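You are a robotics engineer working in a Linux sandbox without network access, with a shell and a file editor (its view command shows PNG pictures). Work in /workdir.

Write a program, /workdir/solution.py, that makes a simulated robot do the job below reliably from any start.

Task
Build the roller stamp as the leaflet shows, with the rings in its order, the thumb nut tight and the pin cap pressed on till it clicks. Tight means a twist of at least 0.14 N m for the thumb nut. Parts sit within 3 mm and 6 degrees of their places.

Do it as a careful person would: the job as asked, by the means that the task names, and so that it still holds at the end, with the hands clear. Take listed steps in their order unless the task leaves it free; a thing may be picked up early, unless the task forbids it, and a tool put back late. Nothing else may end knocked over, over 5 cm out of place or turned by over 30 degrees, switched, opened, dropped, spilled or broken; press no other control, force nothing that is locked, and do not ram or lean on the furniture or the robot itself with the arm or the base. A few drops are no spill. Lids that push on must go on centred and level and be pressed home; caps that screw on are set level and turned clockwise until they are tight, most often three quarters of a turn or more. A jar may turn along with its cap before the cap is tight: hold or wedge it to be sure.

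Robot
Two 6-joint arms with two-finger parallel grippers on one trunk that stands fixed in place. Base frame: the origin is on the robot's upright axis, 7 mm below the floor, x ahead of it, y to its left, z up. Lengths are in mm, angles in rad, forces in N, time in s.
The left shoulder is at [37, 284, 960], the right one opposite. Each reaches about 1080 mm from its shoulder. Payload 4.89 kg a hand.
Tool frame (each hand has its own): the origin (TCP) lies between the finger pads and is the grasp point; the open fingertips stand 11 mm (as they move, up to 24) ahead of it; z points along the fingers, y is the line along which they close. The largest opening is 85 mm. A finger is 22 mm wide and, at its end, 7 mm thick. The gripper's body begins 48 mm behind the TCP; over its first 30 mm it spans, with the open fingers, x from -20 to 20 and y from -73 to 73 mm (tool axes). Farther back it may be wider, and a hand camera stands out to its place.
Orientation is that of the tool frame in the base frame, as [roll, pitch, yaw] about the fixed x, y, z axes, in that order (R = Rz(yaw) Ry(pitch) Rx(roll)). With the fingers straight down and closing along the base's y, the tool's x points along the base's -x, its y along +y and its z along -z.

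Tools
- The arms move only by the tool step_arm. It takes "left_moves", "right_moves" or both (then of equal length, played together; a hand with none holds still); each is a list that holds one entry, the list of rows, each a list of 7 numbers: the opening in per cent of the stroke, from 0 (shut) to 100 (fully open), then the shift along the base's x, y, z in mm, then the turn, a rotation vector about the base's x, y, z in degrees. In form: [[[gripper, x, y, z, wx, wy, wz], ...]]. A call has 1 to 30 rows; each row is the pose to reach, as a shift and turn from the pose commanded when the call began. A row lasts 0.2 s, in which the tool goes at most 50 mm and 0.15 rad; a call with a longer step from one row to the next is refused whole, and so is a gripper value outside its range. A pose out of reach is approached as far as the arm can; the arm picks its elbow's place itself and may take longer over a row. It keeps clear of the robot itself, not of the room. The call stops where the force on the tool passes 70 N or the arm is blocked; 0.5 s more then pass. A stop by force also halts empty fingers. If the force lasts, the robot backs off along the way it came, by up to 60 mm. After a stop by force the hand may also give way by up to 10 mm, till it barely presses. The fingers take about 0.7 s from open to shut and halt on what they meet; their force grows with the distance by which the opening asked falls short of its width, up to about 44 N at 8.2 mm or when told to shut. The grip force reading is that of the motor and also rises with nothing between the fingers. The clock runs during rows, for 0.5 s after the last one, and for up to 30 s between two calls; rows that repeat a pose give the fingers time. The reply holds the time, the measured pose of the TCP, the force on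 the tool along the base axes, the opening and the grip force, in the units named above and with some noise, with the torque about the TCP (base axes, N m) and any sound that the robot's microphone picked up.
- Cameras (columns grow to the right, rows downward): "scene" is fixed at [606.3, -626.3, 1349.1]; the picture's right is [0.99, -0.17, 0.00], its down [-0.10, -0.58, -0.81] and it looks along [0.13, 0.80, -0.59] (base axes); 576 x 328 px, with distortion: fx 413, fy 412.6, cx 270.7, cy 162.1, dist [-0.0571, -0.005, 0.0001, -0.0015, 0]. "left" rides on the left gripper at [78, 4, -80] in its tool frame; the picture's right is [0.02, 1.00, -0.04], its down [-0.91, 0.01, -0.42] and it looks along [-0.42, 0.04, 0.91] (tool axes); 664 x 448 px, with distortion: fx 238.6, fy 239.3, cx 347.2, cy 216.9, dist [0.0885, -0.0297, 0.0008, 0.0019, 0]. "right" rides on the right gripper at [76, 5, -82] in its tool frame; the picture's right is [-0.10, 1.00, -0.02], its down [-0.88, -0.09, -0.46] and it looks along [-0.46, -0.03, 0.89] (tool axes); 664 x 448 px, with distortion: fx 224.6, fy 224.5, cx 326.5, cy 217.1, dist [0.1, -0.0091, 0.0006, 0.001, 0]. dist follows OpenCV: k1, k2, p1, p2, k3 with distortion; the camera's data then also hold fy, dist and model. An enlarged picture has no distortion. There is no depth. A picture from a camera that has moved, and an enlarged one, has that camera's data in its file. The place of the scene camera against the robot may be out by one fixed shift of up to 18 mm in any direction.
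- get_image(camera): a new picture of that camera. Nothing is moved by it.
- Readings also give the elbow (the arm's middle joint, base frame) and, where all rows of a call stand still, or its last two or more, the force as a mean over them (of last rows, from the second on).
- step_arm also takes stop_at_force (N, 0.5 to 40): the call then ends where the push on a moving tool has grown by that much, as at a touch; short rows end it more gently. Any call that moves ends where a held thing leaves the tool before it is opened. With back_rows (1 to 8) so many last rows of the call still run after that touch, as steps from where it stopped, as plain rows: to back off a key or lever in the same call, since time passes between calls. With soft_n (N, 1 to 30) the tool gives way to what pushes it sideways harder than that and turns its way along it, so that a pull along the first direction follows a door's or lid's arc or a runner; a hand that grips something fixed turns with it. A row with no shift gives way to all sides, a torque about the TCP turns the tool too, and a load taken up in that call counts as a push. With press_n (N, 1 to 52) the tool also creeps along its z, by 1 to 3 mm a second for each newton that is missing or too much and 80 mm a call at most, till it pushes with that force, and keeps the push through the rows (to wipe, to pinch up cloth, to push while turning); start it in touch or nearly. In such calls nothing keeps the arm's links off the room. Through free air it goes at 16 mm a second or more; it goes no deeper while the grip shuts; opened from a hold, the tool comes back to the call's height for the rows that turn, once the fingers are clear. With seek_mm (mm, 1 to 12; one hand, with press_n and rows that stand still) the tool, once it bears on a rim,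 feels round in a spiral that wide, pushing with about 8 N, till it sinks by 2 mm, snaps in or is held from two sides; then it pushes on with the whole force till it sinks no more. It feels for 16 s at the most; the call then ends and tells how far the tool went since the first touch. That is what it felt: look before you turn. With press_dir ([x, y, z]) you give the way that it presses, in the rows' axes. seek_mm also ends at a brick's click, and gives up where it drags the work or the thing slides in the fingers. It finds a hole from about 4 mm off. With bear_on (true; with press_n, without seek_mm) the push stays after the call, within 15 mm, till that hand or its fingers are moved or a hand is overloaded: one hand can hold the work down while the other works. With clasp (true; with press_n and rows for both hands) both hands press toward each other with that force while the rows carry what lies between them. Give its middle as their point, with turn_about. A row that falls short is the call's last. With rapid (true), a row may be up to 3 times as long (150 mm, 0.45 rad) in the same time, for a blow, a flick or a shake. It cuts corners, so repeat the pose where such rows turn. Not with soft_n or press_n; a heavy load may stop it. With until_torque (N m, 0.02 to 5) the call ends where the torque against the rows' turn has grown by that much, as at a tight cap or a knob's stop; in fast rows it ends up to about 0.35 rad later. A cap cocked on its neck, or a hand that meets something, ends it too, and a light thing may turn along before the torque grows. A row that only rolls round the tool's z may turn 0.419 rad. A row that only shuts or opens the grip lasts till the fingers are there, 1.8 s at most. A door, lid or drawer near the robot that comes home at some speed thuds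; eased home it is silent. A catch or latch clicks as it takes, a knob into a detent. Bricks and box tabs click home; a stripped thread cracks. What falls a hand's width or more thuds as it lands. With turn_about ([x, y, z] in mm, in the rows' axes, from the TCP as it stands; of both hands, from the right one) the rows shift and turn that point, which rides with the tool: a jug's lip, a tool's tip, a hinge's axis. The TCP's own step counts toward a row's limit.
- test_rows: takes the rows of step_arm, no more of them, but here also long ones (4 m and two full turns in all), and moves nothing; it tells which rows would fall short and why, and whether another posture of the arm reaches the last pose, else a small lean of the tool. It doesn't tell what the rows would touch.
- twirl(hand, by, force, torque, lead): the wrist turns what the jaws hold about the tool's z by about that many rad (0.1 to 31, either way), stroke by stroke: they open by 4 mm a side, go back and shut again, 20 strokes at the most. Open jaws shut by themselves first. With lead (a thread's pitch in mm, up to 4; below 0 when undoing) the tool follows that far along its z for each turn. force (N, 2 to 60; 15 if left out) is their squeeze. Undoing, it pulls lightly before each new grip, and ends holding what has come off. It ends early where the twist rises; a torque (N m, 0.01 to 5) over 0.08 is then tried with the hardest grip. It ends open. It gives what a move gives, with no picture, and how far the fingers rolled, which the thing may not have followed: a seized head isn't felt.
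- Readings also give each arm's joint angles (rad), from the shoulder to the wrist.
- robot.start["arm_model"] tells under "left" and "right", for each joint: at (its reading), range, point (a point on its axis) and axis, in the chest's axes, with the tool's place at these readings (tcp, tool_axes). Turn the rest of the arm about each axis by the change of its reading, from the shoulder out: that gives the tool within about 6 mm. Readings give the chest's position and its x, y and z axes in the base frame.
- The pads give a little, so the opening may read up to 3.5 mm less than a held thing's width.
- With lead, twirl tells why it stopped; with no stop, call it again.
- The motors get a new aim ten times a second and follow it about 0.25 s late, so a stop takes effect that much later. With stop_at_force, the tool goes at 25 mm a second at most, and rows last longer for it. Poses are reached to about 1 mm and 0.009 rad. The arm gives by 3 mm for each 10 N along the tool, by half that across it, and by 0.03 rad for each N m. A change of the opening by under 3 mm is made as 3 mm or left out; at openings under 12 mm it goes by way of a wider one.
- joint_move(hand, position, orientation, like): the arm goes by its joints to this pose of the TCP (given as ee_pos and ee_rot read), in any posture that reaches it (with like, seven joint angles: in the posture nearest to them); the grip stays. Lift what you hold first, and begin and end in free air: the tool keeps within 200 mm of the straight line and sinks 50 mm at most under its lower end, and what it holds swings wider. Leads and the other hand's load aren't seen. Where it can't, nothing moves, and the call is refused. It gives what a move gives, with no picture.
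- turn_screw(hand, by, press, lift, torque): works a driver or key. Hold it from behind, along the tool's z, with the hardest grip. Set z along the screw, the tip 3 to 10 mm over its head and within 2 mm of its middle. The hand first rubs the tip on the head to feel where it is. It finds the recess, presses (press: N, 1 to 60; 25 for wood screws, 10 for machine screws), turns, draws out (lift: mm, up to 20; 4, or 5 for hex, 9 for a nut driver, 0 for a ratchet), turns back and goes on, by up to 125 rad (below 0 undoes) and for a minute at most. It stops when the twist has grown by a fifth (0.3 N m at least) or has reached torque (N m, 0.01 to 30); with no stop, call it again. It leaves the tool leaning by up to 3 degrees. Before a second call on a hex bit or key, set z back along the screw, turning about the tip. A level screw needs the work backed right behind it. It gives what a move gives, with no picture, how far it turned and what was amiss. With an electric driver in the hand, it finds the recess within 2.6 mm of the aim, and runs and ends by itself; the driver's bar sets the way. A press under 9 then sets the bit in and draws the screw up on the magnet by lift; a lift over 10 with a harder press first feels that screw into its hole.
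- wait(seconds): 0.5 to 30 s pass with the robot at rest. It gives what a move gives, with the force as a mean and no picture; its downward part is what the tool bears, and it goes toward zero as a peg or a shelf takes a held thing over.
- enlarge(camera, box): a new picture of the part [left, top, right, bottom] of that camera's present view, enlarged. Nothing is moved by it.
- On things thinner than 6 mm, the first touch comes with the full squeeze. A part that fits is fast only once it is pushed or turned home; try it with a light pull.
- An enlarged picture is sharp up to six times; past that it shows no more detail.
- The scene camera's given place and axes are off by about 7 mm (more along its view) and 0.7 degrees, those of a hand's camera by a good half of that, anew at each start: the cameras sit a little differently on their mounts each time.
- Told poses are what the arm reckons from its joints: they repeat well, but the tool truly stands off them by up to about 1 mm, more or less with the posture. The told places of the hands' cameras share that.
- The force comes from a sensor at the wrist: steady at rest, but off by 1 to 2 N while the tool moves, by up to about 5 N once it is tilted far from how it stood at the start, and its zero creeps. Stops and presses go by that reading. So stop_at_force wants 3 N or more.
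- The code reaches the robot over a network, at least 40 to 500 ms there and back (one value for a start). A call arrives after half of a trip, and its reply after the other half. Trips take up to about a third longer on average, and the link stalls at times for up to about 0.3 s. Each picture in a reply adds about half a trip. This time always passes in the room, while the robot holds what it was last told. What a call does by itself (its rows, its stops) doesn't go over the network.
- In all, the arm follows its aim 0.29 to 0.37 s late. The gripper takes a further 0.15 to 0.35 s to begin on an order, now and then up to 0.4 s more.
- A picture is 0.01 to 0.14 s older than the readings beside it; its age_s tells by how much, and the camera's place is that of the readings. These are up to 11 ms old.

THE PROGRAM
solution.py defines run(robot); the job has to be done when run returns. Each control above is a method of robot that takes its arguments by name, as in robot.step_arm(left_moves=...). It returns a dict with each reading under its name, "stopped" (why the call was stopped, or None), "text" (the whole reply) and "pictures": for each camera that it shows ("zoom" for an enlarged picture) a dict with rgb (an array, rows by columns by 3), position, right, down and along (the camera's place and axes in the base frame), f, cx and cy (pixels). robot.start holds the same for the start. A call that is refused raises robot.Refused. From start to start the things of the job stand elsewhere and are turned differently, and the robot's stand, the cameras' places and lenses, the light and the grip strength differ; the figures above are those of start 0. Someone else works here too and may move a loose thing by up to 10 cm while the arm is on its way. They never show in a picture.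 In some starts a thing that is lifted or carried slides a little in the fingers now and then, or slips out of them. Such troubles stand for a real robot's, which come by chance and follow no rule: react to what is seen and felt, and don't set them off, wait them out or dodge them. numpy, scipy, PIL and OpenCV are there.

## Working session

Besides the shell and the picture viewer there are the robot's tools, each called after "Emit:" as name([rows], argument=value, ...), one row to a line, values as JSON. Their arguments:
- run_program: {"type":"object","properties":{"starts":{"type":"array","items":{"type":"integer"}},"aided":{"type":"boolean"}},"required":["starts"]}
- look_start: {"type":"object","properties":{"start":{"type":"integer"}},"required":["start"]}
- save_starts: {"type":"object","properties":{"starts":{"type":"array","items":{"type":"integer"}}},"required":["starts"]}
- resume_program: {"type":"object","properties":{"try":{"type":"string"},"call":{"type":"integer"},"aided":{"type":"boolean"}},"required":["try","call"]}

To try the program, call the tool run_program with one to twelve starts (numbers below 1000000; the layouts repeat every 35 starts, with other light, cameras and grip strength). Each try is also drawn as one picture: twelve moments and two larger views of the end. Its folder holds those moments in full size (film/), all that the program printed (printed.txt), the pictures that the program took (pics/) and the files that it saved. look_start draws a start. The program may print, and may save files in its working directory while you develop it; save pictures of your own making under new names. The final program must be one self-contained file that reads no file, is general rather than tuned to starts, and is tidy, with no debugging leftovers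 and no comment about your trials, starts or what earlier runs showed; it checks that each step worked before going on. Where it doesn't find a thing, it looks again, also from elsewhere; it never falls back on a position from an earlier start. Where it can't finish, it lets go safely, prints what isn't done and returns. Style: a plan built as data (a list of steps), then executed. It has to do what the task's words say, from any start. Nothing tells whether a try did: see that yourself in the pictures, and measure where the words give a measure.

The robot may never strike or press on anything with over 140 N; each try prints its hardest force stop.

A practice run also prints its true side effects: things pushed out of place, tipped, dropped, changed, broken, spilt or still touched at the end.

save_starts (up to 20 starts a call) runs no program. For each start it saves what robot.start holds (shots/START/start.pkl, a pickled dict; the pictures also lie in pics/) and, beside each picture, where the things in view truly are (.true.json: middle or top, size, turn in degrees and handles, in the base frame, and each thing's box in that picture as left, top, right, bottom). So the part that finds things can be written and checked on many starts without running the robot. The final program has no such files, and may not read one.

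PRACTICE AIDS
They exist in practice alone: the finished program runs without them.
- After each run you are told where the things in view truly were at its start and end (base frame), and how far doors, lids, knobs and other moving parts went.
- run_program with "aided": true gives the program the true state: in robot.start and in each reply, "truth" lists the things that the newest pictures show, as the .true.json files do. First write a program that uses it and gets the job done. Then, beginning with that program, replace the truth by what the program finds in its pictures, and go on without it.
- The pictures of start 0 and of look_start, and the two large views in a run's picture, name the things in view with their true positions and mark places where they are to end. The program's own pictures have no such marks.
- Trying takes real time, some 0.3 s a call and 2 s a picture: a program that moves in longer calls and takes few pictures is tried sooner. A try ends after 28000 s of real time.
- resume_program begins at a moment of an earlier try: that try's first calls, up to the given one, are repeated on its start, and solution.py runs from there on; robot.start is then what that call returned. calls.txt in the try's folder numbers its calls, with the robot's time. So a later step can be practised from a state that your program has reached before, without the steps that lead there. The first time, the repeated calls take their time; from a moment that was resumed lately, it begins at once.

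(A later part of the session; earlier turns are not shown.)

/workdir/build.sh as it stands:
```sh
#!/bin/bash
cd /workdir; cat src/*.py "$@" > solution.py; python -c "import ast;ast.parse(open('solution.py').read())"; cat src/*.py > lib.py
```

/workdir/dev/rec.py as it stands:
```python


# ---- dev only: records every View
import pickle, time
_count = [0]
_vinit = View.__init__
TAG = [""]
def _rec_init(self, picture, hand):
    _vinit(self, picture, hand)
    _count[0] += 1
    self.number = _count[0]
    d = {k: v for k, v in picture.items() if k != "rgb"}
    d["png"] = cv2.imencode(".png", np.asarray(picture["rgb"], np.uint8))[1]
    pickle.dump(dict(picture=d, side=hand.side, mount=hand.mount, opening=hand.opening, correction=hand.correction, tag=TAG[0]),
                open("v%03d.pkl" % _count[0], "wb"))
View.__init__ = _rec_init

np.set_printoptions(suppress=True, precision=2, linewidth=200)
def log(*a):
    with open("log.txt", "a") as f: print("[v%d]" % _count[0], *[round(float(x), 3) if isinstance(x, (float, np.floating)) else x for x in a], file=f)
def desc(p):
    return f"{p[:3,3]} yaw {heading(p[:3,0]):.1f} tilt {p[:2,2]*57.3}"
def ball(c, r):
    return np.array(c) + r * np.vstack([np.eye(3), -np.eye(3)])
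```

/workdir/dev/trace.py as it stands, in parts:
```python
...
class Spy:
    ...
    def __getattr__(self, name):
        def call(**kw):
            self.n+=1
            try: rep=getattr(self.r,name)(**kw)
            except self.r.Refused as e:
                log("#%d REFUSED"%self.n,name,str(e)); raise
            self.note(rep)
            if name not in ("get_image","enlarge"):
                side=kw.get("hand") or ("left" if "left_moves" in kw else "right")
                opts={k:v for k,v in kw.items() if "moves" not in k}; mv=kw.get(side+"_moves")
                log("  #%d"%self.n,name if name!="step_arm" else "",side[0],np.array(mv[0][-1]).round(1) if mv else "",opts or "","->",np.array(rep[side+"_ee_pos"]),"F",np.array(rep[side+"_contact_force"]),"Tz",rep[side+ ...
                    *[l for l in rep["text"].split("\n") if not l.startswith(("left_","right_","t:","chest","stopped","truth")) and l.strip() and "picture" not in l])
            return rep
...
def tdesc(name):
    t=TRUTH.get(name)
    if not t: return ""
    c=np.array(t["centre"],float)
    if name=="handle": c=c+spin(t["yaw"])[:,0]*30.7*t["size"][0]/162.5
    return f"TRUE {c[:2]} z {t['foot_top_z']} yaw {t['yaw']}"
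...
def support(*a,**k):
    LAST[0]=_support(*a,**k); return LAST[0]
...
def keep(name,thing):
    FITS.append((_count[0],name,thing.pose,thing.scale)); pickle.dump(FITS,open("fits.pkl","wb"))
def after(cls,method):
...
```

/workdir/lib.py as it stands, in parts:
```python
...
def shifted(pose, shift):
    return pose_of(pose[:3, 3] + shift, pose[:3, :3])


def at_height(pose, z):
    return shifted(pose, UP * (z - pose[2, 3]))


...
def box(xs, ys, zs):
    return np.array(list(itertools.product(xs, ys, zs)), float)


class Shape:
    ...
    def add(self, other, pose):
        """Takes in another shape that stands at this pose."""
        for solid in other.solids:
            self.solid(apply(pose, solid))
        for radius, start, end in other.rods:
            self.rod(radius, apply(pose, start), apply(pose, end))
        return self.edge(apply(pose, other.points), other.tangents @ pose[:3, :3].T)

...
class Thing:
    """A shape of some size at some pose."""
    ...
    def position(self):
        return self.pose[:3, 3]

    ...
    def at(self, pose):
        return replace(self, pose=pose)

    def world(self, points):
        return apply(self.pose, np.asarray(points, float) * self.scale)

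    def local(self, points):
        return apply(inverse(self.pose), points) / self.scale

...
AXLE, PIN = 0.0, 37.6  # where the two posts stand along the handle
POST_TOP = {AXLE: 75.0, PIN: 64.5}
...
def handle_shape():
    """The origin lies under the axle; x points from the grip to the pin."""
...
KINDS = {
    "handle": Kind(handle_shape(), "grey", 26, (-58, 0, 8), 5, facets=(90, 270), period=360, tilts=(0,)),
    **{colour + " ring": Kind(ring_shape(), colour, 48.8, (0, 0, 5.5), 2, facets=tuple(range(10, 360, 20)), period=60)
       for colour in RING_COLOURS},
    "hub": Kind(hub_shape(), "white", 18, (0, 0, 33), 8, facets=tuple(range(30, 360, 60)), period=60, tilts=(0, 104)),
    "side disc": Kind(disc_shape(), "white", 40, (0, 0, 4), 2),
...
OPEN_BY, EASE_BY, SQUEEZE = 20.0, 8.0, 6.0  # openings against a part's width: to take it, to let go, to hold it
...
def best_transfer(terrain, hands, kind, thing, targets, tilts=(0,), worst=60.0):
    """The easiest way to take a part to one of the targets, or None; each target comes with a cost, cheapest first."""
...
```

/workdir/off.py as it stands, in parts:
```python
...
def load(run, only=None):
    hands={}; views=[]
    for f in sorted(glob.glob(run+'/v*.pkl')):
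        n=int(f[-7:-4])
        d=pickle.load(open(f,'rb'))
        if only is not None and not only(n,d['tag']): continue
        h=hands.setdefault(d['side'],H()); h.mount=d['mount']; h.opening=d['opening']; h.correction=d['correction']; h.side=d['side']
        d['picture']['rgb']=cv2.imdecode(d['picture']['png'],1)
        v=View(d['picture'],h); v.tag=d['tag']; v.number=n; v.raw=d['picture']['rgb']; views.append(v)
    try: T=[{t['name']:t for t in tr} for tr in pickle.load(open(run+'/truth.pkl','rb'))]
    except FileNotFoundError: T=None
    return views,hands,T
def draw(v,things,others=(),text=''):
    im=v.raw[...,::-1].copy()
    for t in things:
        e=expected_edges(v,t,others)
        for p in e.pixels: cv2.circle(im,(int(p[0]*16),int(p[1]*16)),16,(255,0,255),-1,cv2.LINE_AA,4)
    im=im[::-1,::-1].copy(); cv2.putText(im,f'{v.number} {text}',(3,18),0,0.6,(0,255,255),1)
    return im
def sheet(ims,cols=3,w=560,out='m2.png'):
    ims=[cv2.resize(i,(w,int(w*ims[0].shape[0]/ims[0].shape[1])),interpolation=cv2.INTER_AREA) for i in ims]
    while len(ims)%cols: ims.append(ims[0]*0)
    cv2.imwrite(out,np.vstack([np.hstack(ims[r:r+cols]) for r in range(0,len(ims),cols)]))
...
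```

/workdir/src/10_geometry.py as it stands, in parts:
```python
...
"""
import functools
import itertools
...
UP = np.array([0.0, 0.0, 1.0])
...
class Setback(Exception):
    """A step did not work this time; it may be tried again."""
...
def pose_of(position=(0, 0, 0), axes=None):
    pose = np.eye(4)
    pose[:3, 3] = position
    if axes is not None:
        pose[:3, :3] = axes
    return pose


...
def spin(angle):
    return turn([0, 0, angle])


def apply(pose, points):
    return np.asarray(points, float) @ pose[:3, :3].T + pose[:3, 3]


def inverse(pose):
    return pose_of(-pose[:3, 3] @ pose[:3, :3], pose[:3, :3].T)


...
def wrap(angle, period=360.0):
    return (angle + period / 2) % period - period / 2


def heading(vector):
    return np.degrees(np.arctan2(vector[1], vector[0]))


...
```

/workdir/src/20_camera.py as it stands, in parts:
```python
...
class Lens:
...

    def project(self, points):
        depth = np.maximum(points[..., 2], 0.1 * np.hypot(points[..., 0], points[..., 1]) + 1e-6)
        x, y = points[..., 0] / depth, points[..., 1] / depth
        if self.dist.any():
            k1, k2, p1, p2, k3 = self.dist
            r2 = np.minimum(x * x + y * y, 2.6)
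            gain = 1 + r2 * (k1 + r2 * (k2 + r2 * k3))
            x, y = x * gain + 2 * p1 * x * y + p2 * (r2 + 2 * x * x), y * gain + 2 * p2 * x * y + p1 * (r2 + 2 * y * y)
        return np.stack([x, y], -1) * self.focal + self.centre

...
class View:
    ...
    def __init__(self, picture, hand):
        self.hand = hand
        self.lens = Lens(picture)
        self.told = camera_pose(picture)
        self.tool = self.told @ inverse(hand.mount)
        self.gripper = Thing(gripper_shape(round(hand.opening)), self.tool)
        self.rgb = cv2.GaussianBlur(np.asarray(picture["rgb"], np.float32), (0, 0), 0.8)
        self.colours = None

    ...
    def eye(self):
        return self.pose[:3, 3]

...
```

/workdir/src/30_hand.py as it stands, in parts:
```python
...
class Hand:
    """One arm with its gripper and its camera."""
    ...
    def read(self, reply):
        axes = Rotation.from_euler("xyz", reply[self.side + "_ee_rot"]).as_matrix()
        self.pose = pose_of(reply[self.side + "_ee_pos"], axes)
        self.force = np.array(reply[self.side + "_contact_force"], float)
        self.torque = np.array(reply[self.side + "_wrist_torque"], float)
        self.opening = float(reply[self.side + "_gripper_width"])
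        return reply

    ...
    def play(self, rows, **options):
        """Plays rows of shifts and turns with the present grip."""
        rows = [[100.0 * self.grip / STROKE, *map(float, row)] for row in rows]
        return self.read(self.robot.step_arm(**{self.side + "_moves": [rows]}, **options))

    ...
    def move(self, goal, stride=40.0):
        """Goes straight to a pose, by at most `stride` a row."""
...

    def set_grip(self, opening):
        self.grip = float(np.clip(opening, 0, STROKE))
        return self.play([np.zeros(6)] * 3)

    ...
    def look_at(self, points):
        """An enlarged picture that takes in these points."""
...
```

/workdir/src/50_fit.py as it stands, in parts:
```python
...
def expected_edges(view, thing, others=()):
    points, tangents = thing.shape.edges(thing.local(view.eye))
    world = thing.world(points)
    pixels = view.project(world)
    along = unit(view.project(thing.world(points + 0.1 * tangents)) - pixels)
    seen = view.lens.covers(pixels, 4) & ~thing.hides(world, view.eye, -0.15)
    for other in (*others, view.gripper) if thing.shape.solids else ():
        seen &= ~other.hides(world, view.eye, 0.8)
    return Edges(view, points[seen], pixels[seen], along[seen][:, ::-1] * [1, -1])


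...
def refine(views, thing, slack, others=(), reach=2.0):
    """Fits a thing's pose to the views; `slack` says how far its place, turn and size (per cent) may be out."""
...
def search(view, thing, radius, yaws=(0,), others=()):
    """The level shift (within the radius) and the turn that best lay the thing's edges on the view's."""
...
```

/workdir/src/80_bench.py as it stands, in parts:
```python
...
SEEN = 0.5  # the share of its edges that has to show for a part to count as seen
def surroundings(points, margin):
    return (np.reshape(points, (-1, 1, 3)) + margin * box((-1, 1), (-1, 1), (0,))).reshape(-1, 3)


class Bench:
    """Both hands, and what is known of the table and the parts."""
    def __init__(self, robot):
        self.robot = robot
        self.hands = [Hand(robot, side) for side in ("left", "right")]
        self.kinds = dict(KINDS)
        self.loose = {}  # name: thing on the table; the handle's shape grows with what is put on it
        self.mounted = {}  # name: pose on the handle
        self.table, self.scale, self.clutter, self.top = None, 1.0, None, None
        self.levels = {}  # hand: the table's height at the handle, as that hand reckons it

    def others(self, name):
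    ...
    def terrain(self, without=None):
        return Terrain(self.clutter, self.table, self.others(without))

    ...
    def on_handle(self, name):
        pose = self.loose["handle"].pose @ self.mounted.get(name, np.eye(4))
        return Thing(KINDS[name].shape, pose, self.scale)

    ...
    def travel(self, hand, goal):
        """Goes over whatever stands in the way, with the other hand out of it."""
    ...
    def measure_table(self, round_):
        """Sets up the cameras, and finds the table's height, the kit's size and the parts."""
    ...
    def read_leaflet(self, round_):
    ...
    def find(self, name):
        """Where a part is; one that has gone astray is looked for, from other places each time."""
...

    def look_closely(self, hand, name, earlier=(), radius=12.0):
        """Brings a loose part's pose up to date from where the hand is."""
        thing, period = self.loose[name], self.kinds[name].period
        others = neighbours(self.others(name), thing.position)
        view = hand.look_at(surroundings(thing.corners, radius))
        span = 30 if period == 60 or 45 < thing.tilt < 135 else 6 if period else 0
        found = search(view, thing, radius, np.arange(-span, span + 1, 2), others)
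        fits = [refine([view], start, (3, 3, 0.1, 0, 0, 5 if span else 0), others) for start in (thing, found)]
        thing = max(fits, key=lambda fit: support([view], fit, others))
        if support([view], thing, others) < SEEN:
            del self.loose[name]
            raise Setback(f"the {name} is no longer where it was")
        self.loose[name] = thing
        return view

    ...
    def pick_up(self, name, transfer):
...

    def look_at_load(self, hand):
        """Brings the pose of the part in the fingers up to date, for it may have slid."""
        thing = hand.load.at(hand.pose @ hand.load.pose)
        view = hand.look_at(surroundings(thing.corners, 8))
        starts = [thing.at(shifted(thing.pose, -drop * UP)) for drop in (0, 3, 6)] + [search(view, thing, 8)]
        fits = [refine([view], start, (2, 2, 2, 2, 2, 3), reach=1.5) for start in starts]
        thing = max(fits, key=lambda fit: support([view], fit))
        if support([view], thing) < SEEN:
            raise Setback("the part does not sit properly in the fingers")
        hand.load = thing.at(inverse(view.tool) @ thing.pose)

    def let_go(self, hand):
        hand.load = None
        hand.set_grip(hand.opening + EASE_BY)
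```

```bash
cd /workdir && sed -i 's/ and "picture" not in l\]/ and "picture" not in l and "joints allow" not in l]/' dev/trace.py && cat > vf.py <<'EOF'
from off import *
import sys
run=sys.argv[1] if '/' in sys.argv[1] else sorted(glob.glob('runs/*_start'+sys.argv[1]))[-1]; ns=list(map(int,sys.argv[2:]))
F=pickle.load(open(run+'/fits.pkl','rb')); ims=[]
for n in ns:
    v=load(run,lambda m,t:m==n)[0][0]
    f=[f for f in F if f[0]==n] or [f for f in F if f[0]<=n][-1:]
    ims.append(draw(v,[Thing(KINDS[x[1]].shape,x[2],x[3]) for x in f],text=' '.join(x[1] for x in f)))
sheet(ims,min(3,len(ims)),560)
EOF
python vf.py 2 21 33 22 18 24 23; grep -A3 'load hub' runs/012*/log.txt | cut -c1-230;  grep -A3 '] hub' runs/012*/log.txt | cut -c1-230
```

```text
[v18] load hub [-0.15 -0.1  51.03] [775.39  65.1  844.47] yaw 75.0 tilt [-0.45 -0.53] sup 0.849 TRUE [775.  65.] z [844.0, 896.0] yaw -165.0
[v18]   #46  r [ 15.6  -5.5 -26.1 -11.4  -0.5   0.4   0. ]  -> [769.8  39.  884.2] F [ 0.6 -0.6 -0.3] Tz 0.0 w 19.3  right joints allow a turn about the tool's z of: [3.84, -2.094]
[v18]   #47  r [ 15.6   0.    0.  -78.7   0.    0.    0. ] {'stop_at_force': 6} -> [769.6  39.  868.2] F [-0.5 -0.5 -0.5] Tz 0.0 w 19.3 stopped in row 7 (right hand): the force on the tool changed by as much as was asked; the comm
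[v18] lowered True height 63.913 want 7
[v24] hub [768.8   37.83 757.84] yaw 84.1 tilt [0. 0.] 0.723 TRUE [769.  38.] z [758.0, 810.0] yaw -157.0
[v24]   #66  l [ 54.3  -3.2  26.8 -11.9   0.3  -0.1   9.1]  -> [768.4  37.7 856.2] F [ 0.1  0.4 -0.4] Tz 0.01 w 52.4  left joints allow a turn about the tool's z of: [1.92, -4.014]
[v24]   #67  l [ 54.3   0.    0.  -75.    0.    0.    0. ] {'stop_at_force': 6} -> [768.8  37.4 786.4] F [-0.4  0.3  0.6] Tz -0.01 w 52.4 stopped in row 19 (left hand): the force on the tool changed by as much as was asked; the co
[v24] lowered True height 13.204 want 10.5
--
[v30] hub [769.17  38.5  757.77] yaw 83.3 tilt [0. 0.] 0.936 TRUE [769.  38.] z [758.0, 810.0] yaw -157.0
[v30]   #87  r [ 54.3 -15.9 -23.2 -10.1  -0.    0.5   8.3]  -> [768.8  38.5 857.8] F [ 0.2 -0.2 -0.3] Tz 0.01 w 52.4  right joints allow a turn about the tool's z of: [3.665, -2.269]
[v30]   #88  r [ 54.3   0.    0.  -63.2   0.    0.    0. ] {'stop_at_force': 6} -> [769.6  38.9 798.5] F [-0.2 -0.1  1.4] Tz 0.02 w 52.4 stopped in row 16 (right hand): the force on the tool changed by as much as was asked; the co
[v30] lowered True height 23.643 want 21.5
```

View /workdir/m2.png

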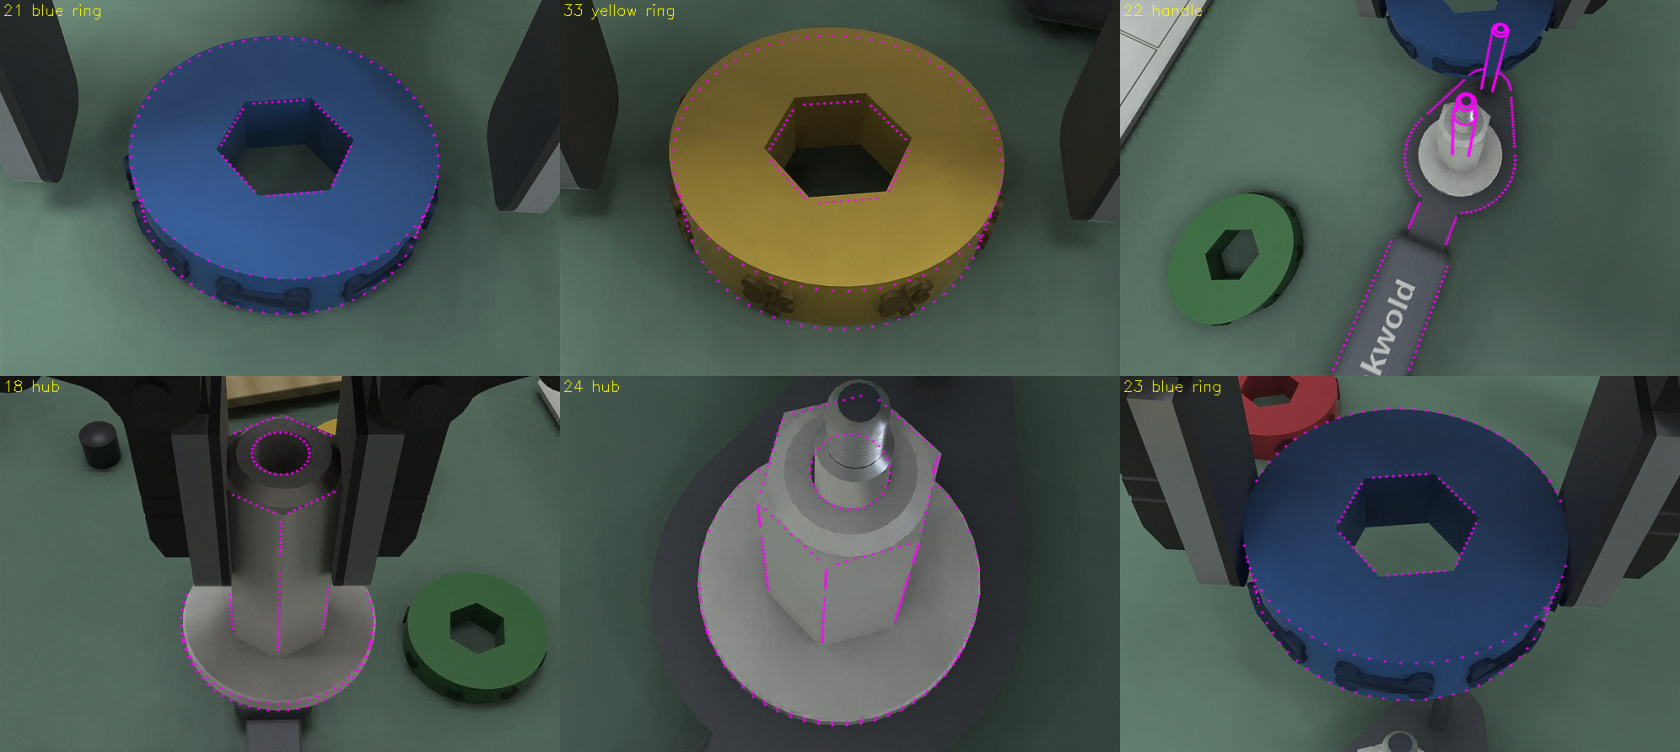

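```bash
cd /workdir && grep -m1 '#47' runs/012*/log.txt; sed -n 44,48p runs/012_start2/calls.txt | cut -c1-150; cat > dev/exp2.py <<'EOF'

def run(robot):
    robot=Spy(robot); s=robot.start
    h=Hand.__new__(Hand); h.robot=robot; h.side="right"; h.sign=-1; h.read(s); h.grip=15.6*.85; h.shoulder=np.array([60,-420,960.])
    home=shifted(h.pose,(-0.7,-0.6,0))
    def tr():
        robot.get_image(camera="right"); log(tdesc("hub"),tdesc("handle"),"tool",desc(h.pose))
    for off,opts in [((1.5,0,0),dict(press_n=8,soft_n=2)),((0,1.5,0),dict(press_n=8)),((-1.5,0,0),dict(press_n=8,seek_mm=3)),((0,-3.5,0),dict(press_n=8,seek_mm=4))]:
        h.move(shifted(home,off))
        h.play([np.zeros(6)]*(25 if "seek_mm" not in opts else 3),**opts); tr()
        h.move(at_height(h.pose,home[2,3]),10); tr()
EOF
./build.sh dev/rec.py dev/trace.py dev/exp2.py
```

```text
[v18]   #47  r [ 15.6   0.    0.  -78.7   0.    0.    0. ] {'stop_at_force': 6} -> [769.6  39.  868.2] F [-0.5 -0.5 -0.5] Tz 0.0 w 19.3 stopped in row 7 (right hand): the force on the tool changed by as much as was asked; the commanded pose now lies on the row's line, as far along as the tool got right joints allow a turn about the tool's z of: [3.84, -2.094]
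44 81.3 s enlarge
45 81.8 s enlarge
46 83.0 s step_arm
47 84.9 s step_arm
48 86.4 s step_arm
```

Emit:
resume_program(try="012_start2", call=46, aided=true)

```text
start 2: the program ran to its end; ended at 138 s after 20 calls; force stops 0; side effects: roller hub is still touched; picture: runs/013_start2/film.png
truly, at the start (base frame, mm): roller stamp handle middle [777.0, 71.0, 790.0], turned -104.0 degrees; roller hub middle [806.0, -45.0, 775.0], turned 115.0 degrees; blue bone ring middle [676.0, -72.0, 755.0], turned -17.0 degrees; red heart ring middle [839.0, -130.0, 755.0], turned -157.0 degrees; yellow paw ring middle [848.0, 191.0, 755.0], turned -116.0 degrees; green dot ring middle [862.0, 97.0, 755.0], turned -172.0 degrees; side disc middle [774.0, -221.0, 754.0], turned 57.0 degrees; ink roller middle [694.0, -137.0, 776.0], turned 100.0 degrees; thumb nut middle [625.0, 115.0, 757.0], turned -90.0 degrees; pin cap middle [742.0, 233.0, 757.0], turned -179.0 degrees; battery lamp middle [679.0, 277.0, 784.0], turned -83.0 degrees
truly, at the end (base frame, mm): roller stamp handle middle [777.0, 64.0, 790.0], turned -106.0 degrees; roller hub middle [768.0, 32.0, 861.0], turned -165.0 degrees; blue bone ring middle [676.0, -72.0, 755.0], turned -17.0 degrees; red heart ring middle [839.0, -130.0, 755.0], turned -157.0 degrees; yellow paw ring middle [848.0, 191.0, 755.0], turned -116.0 degrees; green dot ring middle [862.0, 97.0, 755.0], turned -172.0 degrees; side disc middle [774.0, -221.0, 754.0], turned 57.0 degrees; ink roller middle [694.0, -137.0, 776.0], turned 100.0 degrees; thumb nut middle [625.0, 115.0, 757.0], turned -90.0 degrees; pin cap middle [742.0, 233.0, 757.0], turned -179.0 degrees; leaflet middle [1041.0,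 1.0, 887.0], turned -92.0 degrees; battery lamp middle [679.0, 277.0, 784.0], turned -83.0 degrees; light box lid middle [846.0, 298.0, 764.0], turned -92.0 degrees; red kennel layer middle [670.0, 638.0, 794.0], turned -95.0 degrees; green grass layer middle [698.0, 635.0, 794.0], turned -95.0 degrees; teal tree layer middle [726.0, 633.0, 794.0], turned -95.0 degrees
```

```bash
cd /workdir && R=$(ls -d runs/*|tail -1); cut -c1-600 $R/log.txt
```

```text
[v0]   #1  r [15.6  0.8 -0.6  0.  -0.   0.   0. ]  -> [770.9  38.2 884.2] F [-0.2 -0.5 -0.2] Tz 0.01 w 19.3 
[v0]   #2  r [15.6  0.   0.   0.   0.   0.   0. ] {'press_n': 8, 'soft_n': 2} -> [769.3  37.8 825.8] F [-0.3 -0.4  0.3] Tz 0.01 w 19.3 
[v0] TRUE [769.  37.] z [774.0, 827.0] yaw -165.0 TRUE [769.17  37.85] z [750.0, 830.0] yaw -102.0 tool [769.3  37.8 825.8] yaw -104.8 tilt [-0.29 -0.75]
[v0]   #4  r [15.6  0.   0.  58.4 -0.   0.   0. ]  -> [769.6  38.2 884. ] F [ 0.  -0.2 -0.5] Tz 0.0 w 19.3 
[v0] TRUE [769.  37.] z [833.0, 885.0] yaw -165.0 TRUE [769.17  37.85] z [750.0, 830.0] yaw -102.0 tool [769.6  38.2 884. ] yaw -104.8 tilt [-0.29 -0.75]
[v0]   #6  r [15.6 -0.4  1.6  0.2 -0.   0.  -0. ]  -> [769.3  39.1 883.9] F [ 0.3 -0.2 -0.7] Tz 0.0 w 19.3 
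[v0]   #7  r [15.6  0.   0.   0.   0.   0.   0. ] {'press_n': 8} -> [768.9  38.8 809.3] F [-0.6 -0.4  2.8] Tz 0.01 w 19.3 
[v0] TRUE [769.  38.] z [758.0, 810.0] yaw -165.0 TRUE [769.17  37.85] z [750.0, 830.0] yaw -102.0 tool [768.9  38.8 809.3] yaw -104.8 tilt [-0.14 -0.67]
[v0]   #9  r [15.6  0.   0.  74.9  0.   0.   0. ]  -> [769.3  38.1 883. ] F [ 0.  -0.5 -0.5] Tz 0.0 w 19.3 
[v0] TRUE [769.  38.] z [832.0, 884.0] yaw -165.0 TRUE [769.17  37.85] z [750.0, 830.0] yaw -102.0 tool [769.3  38.1 883. ] yaw -104.8 tilt [-0.29 -0.75]
[v0]   #11  r [15.6 -1.6  0.2  1.2 -0.   0.  -0. ]  -> [767.1  38.2 884.4] F [ 0.2 -0.2 -0.4] Tz -0.01 w 19.3 
[v0]   #12  r [15.6  0.   0.   0.   0.   0.   0. ] {'press_n': 8, 'seek_mm': 3} -> [768.8  35.5 807.3] F [-0.6  2.8  6.4] Tz -0.03 w 19.3  the right tool went since the first touch: [1.6, -2.5, -2.0]
[v0] TRUE [769.  35.] z [758.0, 810.0] yaw -164.0 TRUE [768.84  35.74] z [750.0, 830.0] yaw -108.0 tool [768.8  35.5 807.3] yaw -104.1 tilt [-0.05 -0.58]
[v0]   #14  r [15.6  0.   0.  76.9 -0.   0.   0. ]  -> [767.6  33.7 881.2] F [ 0.3 -0.3  0.1] Tz 0.0 w 19.3 
[v0] TRUE [767.  33.] z [832.0, 884.0] yaw -165.0 TRUE [767.84  33.74] z [750.0, 830.0] yaw -108.0 tool [767.6  33.7 881.2] yaw -104.7 tilt [-0.26 -0.64]
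[v0]   #16  r [15.6  1.6  1.1  3.  -0.1  0.  -0.1]  -> [769.7  34.3 884.4] F [-0.1 -0.5  0.1] Tz 0.0 w 19.3 
[v0]   #17  r [15.6  0.   0.   0.   0.   0.   0. ] {'press_n': 8, 'seek_mm': 4} -> [768.8  32.4 807.4] F [-1.5  0.1  1.2] Tz 0.01 w 19.3 stopped in row 3 (right hand): it sank and bears again, or is held from two sides; the commanded pose is now the measured one the right tool went since the first touch: [-0.7, -2.2, -59.4]
[v0] TRUE [768.  32.] z [758.0, 810.0] yaw -165.0 TRUE [767.94  32.4 ] z [749.0, 831.0] yaw -106.0 tool [768.8  32.4 807.4] yaw -105.2 tilt [-0.66 -0.53]
[v0]   #19  r [15.6  0.   0.  76.8  0.   0.   0. ]  -> [768.7  32.5 884.1] F [-0.2  0.  -0.3] Tz 0.01 w 19.3 
[v0] TRUE [768.  32.] z [835.0, 887.0] yaw -165.0 TRUE [767.94  32.4 ] z [750.0, 830.0] yaw -106.0 tool [768.7  32.5 884.1] yaw -105.2 tilt [-0.66 -0.53]
```

```bash
cd /workdir
python - <<'EOF'
p='/workdir/src/20_camera.py'; s=open(p).read()
s=s.replace('''        self.rgb = cv2.G''','''        self.held = [hand.load.at(self.tool @ hand.load.pose)] if hand.load else []
        self.rgb = cv2.G''')
s=s.replace('''    def project(self, points):
        return self.lens.project(apply''','''    def in_tool_frame(self):
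        """The same picture, for measuring what the hand holds."""
        view = copy.copy(self)
        view.told, view.tool, view.gripper, view.held = self.hand.mount, np.eye(4), self.gripper.at(np.eye(4)), []
        return view

    def project(self, points):
        return self.lens.project(apply''')
open(p,'w').write(s)
p='/workdir/src/10_geometry.py'; s=open(p).read()
s=s.replace('import functools','import copy\nimport functools'); open(p,'w').write(s)
p='/workdir/src/50_fit.py'; s=open(p).read()
s=s.replace('(*others, view.gripper)','(*others, view.gripper, *view.held)'); open(p,'w').write(s)
p='/workdir/off.py'; s=open(p).read()
s=s.replace("h.side=d['side']","h.side=d['side']; h.load=d.get('load') and Thing(KINDS[d['load'][0]].shape,*d['load'][1:])"); open(p,'w').write(s)
p='/workdir/dev/rec.py'; s=open(p).read()
s=s.replace("tag=TAG[0])","tag=TAG[0], load=hand.load and ([n for n,k in KINDS.items() if k.shape is hand.load.shape or n=='handle'][-1],hand.load.pose,hand.load.scale))"); open(p,'w').write(s)

p='/workdir/src/30_hand.py'; s=open(p).read()
s=s.replace('''    def set_grip(self, opening):''','''    def press(self, force, seconds, **options):
        """Creeps straight down until it pushes with the force, and goes on pushing."""
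        return self.play([np.zeros(6)] * min(round(5 * seconds), 30), press_n=force, press_dir=[0, 0, -1], **options)

    def set_grip(self, opening):''')
open(p,'w').write(s)

p='/workdir/src/80_bench.py'; s=open(p).read()
s=s.replace('''        self.levels = {}  # hand: the table's height at the handle, as that hand reckons it
''','')
s=s.replace('earlier=(), ','').replace('(3, 3, 0.1, 0, 0, 5 if span else 0)','(3, 3, 1, 0, 0, 5 if span else 0)')
a=s.index('    def look_at_load')
s=s[:a]+'''    def look_at_load(self, hand):
        """Brings the pose of the part in the fingers up to date, for it may have slid."""
        thing = hand.load
        view = hand.look_at(surroundings(apply(hand.pose, thing.corners), 8)).in_tool_frame()
        starts = [thing.at(shifted(thing.pose, slide)) for slide in box((0, -3, 3), (0,), (0, 3, 6))]
        fits = [refine([view], start, (2, 0.3, 2, 0, 1, 2), reach=1.5) for start in starts]
        thing = max(fits, key=lambda fit: support([view], fit))
        if support([view], thing) < SEEN:
            raise Setback("the part does not sit properly in the fingers")
        hand.load = thing

    def let_go(self, hand):
        hand.load = None
        hand.set_grip(hand.opening + EASE_BY)

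    # building

    def look_at_mounted(self, hand, name, points=None, yaws=(0,)):
        """The pose of the handle or of a part on it, from an enlarged picture, and how well it shows."""
        thing = self.on_handle(name)
        others = [self.on_handle(other) for other in ("handle", *self.mounted) if other != name]
        view = hand.look_at(surroundings(thing.corners if points is None else thing.world(points), 6))
        starts = [thing, search(view, thing, 1.5, yaws, others)]
        fits = [refine([view], start, (1, 1, 0.5, 0, 0, 3), others, reach=1.0) for start in starts]
        thing = max(fits, key=lambda fit: support([view], fit, others))
        return thing, support([view], thing, others)

    def seats(self, name, post, height):
        """The poses in which a part may sit on its post."""
        spot = self.find("handle").world((post, 0, height))
        if name.endswith("ring"):
            return [pose_of(spot, self.on_handle("hub").pose[:3, :3] @ spin(yaw)) for yaw in range(0, 360, 60)]
        return [pose_of(spot, spin(yaw)) for yaw in range(0, 360, 15)]

    def lookout(self, tool, post, hanging):
        """A pose near the tool's from which its camera sees the post past something that hangs so far below it."""
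        top = self.loose["handle"].world((post, 0, POST_TOP[AXLE]))
        return pose_of(top + (hanging + 15) * UP - 28 * tool[:3, 0], tool[:3, :3])

    def aim(self, hand, name, post, height):
        """The seat of the part in the hand, as that hand's camera shows it."""
        self.look_closely(hand, "handle")
        self.look_at_load(hand)
        yaw = heading((hand.pose @ hand.load.pose)[:3, 0])
        handle, shown = self.look_at_mounted(hand, "handle", box((AXLE, PIN), (0,), (40, POST_TOP[AXLE])))
        spot = handle.world((post, 0, height))
        if name.endswith("ring"):
            hub, shown = self.look_at_mounted(hand, "hub", yaws=range(-30, 30, 2))
            self.mounted["hub"][:3, :3] = handle.pose[:3, :3].T @ hub.pose[:3, :3]
            spot[:2], yaw = hub.position[:2], yaw + wrap(heading(hub.pose[:3, 0]) - yaw, 60)
        if shown < 0.3:
            raise Setback(f"the seat of the {name} does not show clearly")
        return pose_of(spot, spin(yaw))

    def slide_on(self, hand, seat, top):
        """Lowers the held part over its post with a light push; tells whether it came down to its seat."""
        def left_to_go():
            return (hand.pose @ hand.load.pose)[2, 3] - seat[2, 3]

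        for _ in range(2):
            hand.move(at_height(seat, top + 4) @ inverse(hand.load.pose), stride=15.0)
        hand.press(7, 1 + left_to_go() / 15)
        return left_to_go()

    def add_to_handle(self, name, pose):
        handle = self.loose["handle"]
        self.mounted[name] = pose
        shape = handle_shape()
        for other, pose in self.mounted.items():
            shape.add(KINDS[other].shape, pose_of(pose[:3, 3] / self.scale, pose[:3, :3]))
        self.kinds["handle"] = replace(KINDS["handle"], shape=shape, colour="mixed")
        self.loose["handle"] = replace(handle, shape=shape)

    def mount(self, name, post, height):
        seats = [(0, seat) for seat in self.seats(name, post, height)]
        transfer = best_transfer(self.terrain(name), self.hands, KINDS[name], self.find(name), seats)
        hand = self.pick_up(name, transfer)
        tool = transfer.target @ inverse(hand.load.pose)
        self.travel(hand, self.lookout(tool, post, hand.load.position[2]))
        seat = self.aim(hand, name, post, height)
        self.slide_on(hand, seat, seat[2, 3] + (POST_TOP[post] - height) * self.scale)
        self.let_go(hand)
        yaw = heading(seat[:3, 0]) - heading(self.loose["handle"].pose[:3, 0])
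        self.add_to_handle(name, pose_of(self.scale * np.array([post, 0, height]), spin(yaw)))
        self.travel(hand, self.lookout(hand.pose, post, 25))
        self.look_closely(hand, "handle")
        self.look_at_mounted(hand, name)
'''
open(p,'w').write(s)
EOF
cat >> dev/trace.py <<'EOF'
@after(Bench,"look_at_mounted")
def _(self,r,hand,name,*a,**k):
    log("mounted",name,desc(r[0].pose),"rel",self.loose["handle"].local(r[0].position),"sup",r[1],tdesc(name)); keep(name,r[0])
@after(Bench,"slide_on")
def _(self,r,*a,**k):
    log("slid",r)
EOF
cat > dev/exp1.py <<'EOF'

def run(robot):
    robot=Spy(robot); b=Bench(robot)
    b.measure_table(0); order=b.read_leaflet(0); log(order)
    seq=[("hub",AXLE,7)]+[(c+" ring",AXLE,10.5+11*i) for i,c in enumerate(order)]+[("side disc",AXLE,55),("thumb nut",AXLE,63),("ink roller",PIN,7),("pin cap",PIN,57.5)]
    for name,post,z in seq:
        log("=====",name); b.mount(name,post,z)
EOF
cat > lg.sh <<'EOF'
#!/bin/bash
# lg.sh START [all]
R=$(ls -d /workdir/runs/*_start$1|tail -1)
if [ -n "$2" ]; then cut -c1-260 $R/log.txt; else grep -v '^\[v[0-9]*\]   ' $R/log.txt | sed 's/ tilt \[ *-*0\. *-*0\.\]//'| cut -c1-200; fi
EOF
chmod +x lg.sh; ./build.sh dev/rec.py dev/trace.py dev/exp1.py
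```

```text
(no output)
```

Emit:
run_program(starts=[2], aided=true)

```text
start 2: the program ran to its end; ended at 384 s after 254 calls; force stops 0; side effects: none; picture: runs/014_start2/film.png
truly, at the start (base frame, mm): roller stamp handle middle [777.0, 71.0, 790.0], turned -104.0 degrees; roller hub middle [806.0, -45.0, 775.0], turned 115.0 degrees; blue bone ring middle [676.0, -72.0, 755.0], turned -17.0 degrees; red heart ring middle [839.0, -130.0, 755.0], turned -157.0 degrees; yellow paw ring middle [848.0, 191.0, 755.0], turned -116.0 degrees; green dot ring middle [862.0, 97.0, 755.0], turned -172.0 degrees; side disc middle [774.0, -221.0, 754.0], turned 57.0 degrees; ink roller middle [694.0, -137.0, 776.0], turned 100.0 degrees; thumb nut middle [625.0, 115.0, 757.0], turned -90.0 degrees; pin cap middle [742.0, 233.0, 757.0], turned -179.0 degrees; battery lamp middle [679.0, 277.0, 784.0], turned -83.0 degrees
truly, at the end (base frame, mm): roller stamp handle middle [776.0, 71.0, 790.0], turned -103.0 degrees; blue bone ring middle [769.0, 39.0, 768.0], turned -45.0 degrees; red heart ring middle [769.0, 39.0, 780.0], turned -105.0 degrees; yellow paw ring middle [768.0, 39.0, 792.0], turned 15.0 degrees; green dot ring middle [768.0, 39.0, 804.0], turned -105.0 degrees; side disc middle [769.0, 38.0, 814.0], turned 103.0 degrees; ink roller middle [760.0, -1.0, 785.0], turned 169.0 degrees; thumb nut middle [769.0, 39.0, 832.0], turned -80.0 degrees; pin cap middle [760.0, -1.0, 821.0], turned 97.0 degrees; leaflet middle [1041.0, 1.0, 887.0], turned -92.0 degrees; battery lamp middle [679.0, 277.0, 784.0], turned -83.0 degrees; light box lid middle [846.0, 298.0, 764.0], turned -92.0 degrees; yellow baby t-shirt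 middle [800.0, -413.0, 772.0], its own corners (two of the hem, then the upper outer ends) [[772.0, -460.0, 751.0], [742.0, -399.0, 751.0], [771.0, -365.0, 751.0], [865.0, -493.0, 751.0]], the middle of its top edge [792.0, -384.0, 780.0], 28% lying open
```

```bash
cd /workdir && ./lg.sh 2
```

```text
[v12] stock: table 749.204 scale 1.067 true 1.071
[v14] ('blue', 'red', 'yellow', 'green')
[v14] ===== hub
[v15] close hub [805.54 -45.41 749.47] yaw -4.7 sup 0.964 TRUE [806. -45.] z [750.0, 801.0] yaw 115.0
[v16] close hub [805.43 -45.32 749.97] yaw -4.7 sup 0.959 TRUE [806. -45.] z [750.0, 801.0] yaw 115.0
[v17] close handle [769.05  38.11 750.21] yaw -103.8 sup 0.851 TRUE [769.05  39.1 ] z [750.0, 830.0] yaw -104.0
[v18] load hub [ 0.73 -0.09 50.96] [774.58  64.67 845.34] yaw 74.6 tilt [ 0.4  -0.32] sup 0.85 TRUE [775.  64.] z [845.0, 897.0] yaw -165.0
[v19] mounted handle [768.89  38.54 749.95] yaw -103.9 rel [-0.35 -0.24 -0.24] sup 0.81 TRUE [769.05  39.1 ] z [750.0, 830.0] yaw -104.0
[v19] slid 0.917
[v20] close handle [769.64  38.35 750.68] yaw -104.3 sup 0.704 TRUE [769.05  39.1 ] z [750.0, 830.0] yaw -104.0
[v21] mounted hub [769.53  38.23 758.67] yaw 74.5 rel [ 0.14 -0.08  7.49] sup 0.825 TRUE [769.  38.] z [758.0, 810.0] yaw -165.0
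[v21] ===== blue ring
[v22] close blue ring [675.28 -71.89 750.38] yaw 42.8 sup 0.934 TRUE [676. -72.] z [750.0, 761.0] yaw -17.0
[v23] close blue ring [675.02 -71.99 750.54] yaw 42.7 sup 0.942 TRUE [676. -72.] z [750.0, 761.0] yaw -17.0
[v24] close handle [768.76  38.29 751.06] yaw -102.9 sup 0.746 TRUE [769.05  39.1 ] z [750.0, 830.0] yaw -104.0
[v25] load blue ring [ 0.4  -0.05 24.86] [771.07  10.18 845.64] yaw 14.3 tilt [0.08 0.44] sup 0.907 TRUE [771.  10.] z [845.0, 857.0] yaw -46.0
[v26] mounted handle [768.71  38.49 751.17] yaw -104.0 rel [-0.18 -0.09  0.1 ] sup 0.731 TRUE [769.05  39.1 ] z [750.0, 830.0] yaw -104.0
[v27] mounted hub [769.03  38.23 759.27] yaw 74.8 rel [-0.    0.26  7.7 ] sup 0.854 TRUE [769.  38.] z [758.0, 810.0] yaw -165.0
[v27] slid 0.67
[v28] close handle [769.36  38.19 752.06] yaw -103.9 sup 0.733 TRUE [769.05  38.1 ] z [750.0, 830.0] yaw -104.0
[v29] mounted blue ring [769.65  37.93 763.58] yaw 13.9 rel [ 0.16  0.32 10.8 ] sup 0.867 TRUE [770.  38.] z [762.0, 774.0] yaw -45.0
[v29] ===== red ring
[v30] close red ring [ 838.21 -130.39  749.93] yaw 22.9 sup 0.93 TRUE [ 839. -130.] z [750.0, 761.0] yaw -157.0
[v31] close red ring [ 838.54 -129.69  749.97] yaw 23.0 sup 0.928 TRUE [ 839. -130.] z [750.0, 761.0] yaw -157.0
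[v32] close handle [769.59  37.99 751.56] yaw -104.0 sup 0.709 TRUE [769.05  38.1 ] z [750.0, 830.0] yaw -104.0
[v33] load red ring [-0.44  0.01 24.55] [786.01  60.89 846.95] yaw 75.0 tilt [-0.17 -0.05] sup 0.864 TRUE [786.  61.] z [847.0, 859.0] yaw -105.0
[v34] mounted handle [769.21  38.31 751.54] yaw -103.3 rel [-0.2  -0.41 -0.02] sup 0.633 TRUE [769.05  38.1 ] z [750.0, 830.0] yaw -104.0
[v35] mounted hub [769.51  38.05 759.11] yaw 75.1 rel [-0.03 -0.08  7.08] sup 0.94 TRUE [770.  38.] z [758.0, 810.0] yaw -165.0
[v35] slid -0.233
[v36] close handle [769.94  37.89 751.63] yaw -104.0 sup 0.691 TRUE [769.05  38.1 ] z [750.0, 830.0] yaw -104.0
[v37] mounted red ring [770.27  38.05 774.61] yaw 75.1 rel [-0.22  0.27 21.53] sup 0.985 TRUE [770.  39.] z [774.0, 786.0] yaw -105.0
[v37] ===== yellow ring
[v38] close yellow ring [848.05 190.11 750.72] yaw 4.2 sup 0.959 TRUE [848. 191.] z [750.0, 761.0] yaw -116.0
[v39] close yellow ring [847.79 190.07 750.6 ] yaw 4.1 sup 0.961 TRUE [848. 191.] z [750.0, 761.0] yaw -116.0
[v40] close handle [768.96  37.53 752.61] yaw -104.0 sup 0.699 TRUE [769.05  38.1 ] z [750.0, 830.0] yaw -104.0
[v41] load yellow ring [ 0.09  0.04 24.92] [793.09  53.81 845.88] yaw 134.4 tilt [ 0.11 -0.2 ] sup 0.922 TRUE [794.  55.] z [845.0, 857.0] yaw 14.0
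[v42] mounted handle [768.67  37.75 752.07] yaw -103.2 rel [-0.13 -0.31 -0.5 ] sup 0.726 TRUE [769.05  38.1 ] z [750.0, 830.0] yaw -104.0
[v43] mounted hub [769.06  37.81 759.92] yaw 74.8 rel [-0.27  0.03  6.86] sup 0.947 TRUE [770.  38.] z [758.0, 810.0] yaw -165.0
[v43] slid -0.179
[v44] close handle [769.3   38.08 751.72] yaw -103.9 sup 0.74 TRUE [769.05  38.1 ] z [750.0, 830.0] yaw -104.0
[v45] mounted yellow ring [768.93  37.72 786.98] yaw 135.1 rel [ 0.41 -0.25 33.04] sup 0.933 TRUE [769.  38.] z [786.0, 798.0] yaw 15.0
[v45] ===== green ring
[v46] close green ring [861.71  96.87 750.23] yaw 7.4 sup 0.938 TRUE [862.  97.] z [750.0, 761.0] yaw -172.0
[v47] close green ring [861.3   97.12 750.56] yaw 7.5 sup 0.957 TRUE [862.  97.] z [750.0, 761.0] yaw -172.0
[v48] close handle [768.66  37.84 752.22] yaw -103.9 sup 0.772 TRUE [769.05  38.1 ] z [750.0, 830.0] yaw -104.0
[v49] load green ring [-0.2  -0.02 24.42] [792.37  53.75 846.39] yaw 74.1 tilt [-0.32  0.28] sup 0.915 TRUE [793.  55.] z [846.0, 858.0] yaw -106.0
[v50] mounted handle [768.34  37.81 751.46] yaw -102.8 rel [ 0.1  -0.28 -0.72] sup 0.782 TRUE [769.05  38.1 ] z [750.0, 830.0] yaw -104.0
[v51] mounted hub [768.87  37.95 759.77] yaw 74.7 rel [-0.14  0.16  7.07] sup 0.939 TRUE [770.  38.] z [758.0, 810.0] yaw -165.0
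[v51] slid 0.398
[v52] close handle [768.79  37.67 752.78] yaw -104.0 sup 0.664 TRUE [769.05  38.1 ] z [750.0, 830.0] yaw -104.0
[v53] mounted green ring [768.92  38.17 798.85] yaw 74.7 rel [-0.49  0.01 43.16] sup 0.916 TRUE [770.  39.] z [798.0, 810.0] yaw -105.0
[v53] ===== side disc
[v54] close side disc [ 773.89 -221.54  749.68] yaw 0.3 sup 0.99 TRUE [ 774. -221.] z [750.0, 758.0] yaw 57.0
[v55] close side disc [ 774.09 -220.93  749.63] yaw 0.3 sup 0.99 TRUE [ 774. -221.] z [750.0, 758.0] yaw 57.0
[v56] close handle [769.35  38.07 752.65] yaw -103.8 sup 0.774 TRUE [769.05  38.1 ] z [750.0, 830.0] yaw -104.0
[v57] load side disc [ 0.61 -0.01 24.1 ] [789.3   57.38 848.39] yaw 45.0 tilt [-0.34 -0.42] sup 0.946 TRUE [789.  57.] z [849.0, 858.0] yaw 102.0
[v58] mounted handle [769.26  38.16 752.38] yaw -103.4 rel [-0.06 -0.1  -0.25] sup 0.611 TRUE [769.05  38.1 ] z [750.0, 830.0] yaw -104.0
[v58] slid -1.985
[v59] close handle [769.68  38.34 750.8 ] yaw -103.8 sup 0.743 TRUE [769.61  37.97] z [750.0, 830.0] yaw -103.0
[v60] mounted side disc [769.76  38.13 809.73] yaw 45.1 rel [ 0.18  0.12 55.21] sup 0.98 TRUE [770.  38.] z [810.0, 818.0] yaw 102.0
[v60] ===== thumb nut
[v61] close thumb nut [625.57 114.47 748.98] yaw 20.0 sup 0.934 TRUE [625. 115.] z [750.0, 765.0] yaw -90.0
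[v62] close thumb nut [625.38 114.54 749.7 ] yaw 20.0 sup 0.927 TRUE [625. 115.] z [750.0, 765.0] yaw -90.0
[v63] close handle [769.08  38.24 752.32] yaw -103.8 sup 0.688 TRUE [769.61  37.97] z [750.0, 830.0] yaw -103.0
[v64] load thumb nut [-0.7   0.   28.23] [798.06  38.4  844.77] yaw 30.3 tilt [-0.01  0.11] sup 0.878 TRUE [798.  39.] z [845.0, 860.0] yaw -80.0
[v65] mounted handle [768.16  37.88 752.46] yaw -102.3 rel [ 0.54 -0.75  0.13] sup 0.766 TRUE [769.61  37.97] z [750.0, 830.0] yaw -103.0
[v65] slid 5.068
[v66] close handle [768.39  38.25 752.85] yaw -103.8 sup 0.554 TRUE [768.61  38.97] z [750.0, 830.0] yaw -103.0
[v67] mounted thumb nut [770.29  38.19 820.39] yaw 30.4 rel [-0.37  1.74 63.28] sup 0.434 TRUE [769.  39.] z [825.0, 840.0] yaw -80.0
[v67] ===== ink roller
[v68] close ink roller [ 694.54 -137.51  749.51] yaw -8.8 sup 0.922 TRUE [ 694. -137.] z [750.0, 803.0] yaw 100.0
[v69] close ink roller [ 694.24 -137.07  749.45] yaw -8.8 sup 0.911 TRUE [ 694. -137.] z [750.0, 803.0] yaw 100.0
[v70] close handle [768.44  37.92 752.91] yaw -102.9 sup 0.721 TRUE [768.61  38.97] z [750.0, 830.0] yaw -103.0
[v71] load ink roller [ 0.04  0.07 53.95] [767.06  26.63 847.25] yaw 60.1 tilt [ 0.24 -0.24] sup 0.87 TRUE [767.  26.] z [848.0, 902.0] yaw 169.0
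[v72] mounted handle [768.84  37.99 752.93] yaw -103.5 rel [-0.15  0.35  0.02] sup 0.871 TRUE [768.61  38.97] z [750.0, 830.0] yaw -103.0
[v72] slid -2.145
[v73] close handle [769.18  38.01 751.4 ] yaw -103.3 sup 0.64 TRUE [768.61  38.97] z [750.0, 830.0] yaw -103.0
[v74] mounted ink roller [759.92  -0.77 758.63] yaw 59.7 rel [37.35 -0.06  6.77] sup 0.902 TRUE [760.  -1.] z [758.0, 812.0] yaw 169.0
[v74] ===== pin cap
[v75] close pin cap [741.99 232.54 750.43] yaw -7.1 sup 0.953 TRUE [742. 233.] z [750.0, 765.0] yaw -179.0
[v76] close pin cap [741.85 232.71 750.65] yaw -7.1 sup 0.873 TRUE [742. 233.] z [750.0, 765.0] yaw -179.0
[v77] close handle [768.71  38.08 751.43] yaw -103.5 sup 0.721 TRUE [768.61  38.97] z [750.0, 830.0] yaw -103.0
[v78] load pin cap [-0.46 -0.03 27.48] [760.46 -29.   845.73] yaw -90.4 tilt [-0.29  0.23] sup 0.95 TRUE [761. -28.] z [845.0, 860.0] yaw 97.0
[v79] mounted handle [768.67  37.54 751.44] yaw -103.8 rel [0.5  0.08 0.01] sup 0.96 TRUE [768.61  38.97] z [750.0, 830.0] yaw -103.0
[v79] slid 1.014
[v80] close handle [768.83  38.19 751.5 ] yaw -103.4 sup 0.671 TRUE [768.61  38.97] z [750.0, 830.0] yaw -103.0
[v81] mounted pin cap [759.45  -1.34 813.43] yaw -90.2 rel [38.06  0.05 58.02] sup 0.978 TRUE [760.  -1.] z [814.0, 829.0] yaw 97.0
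```

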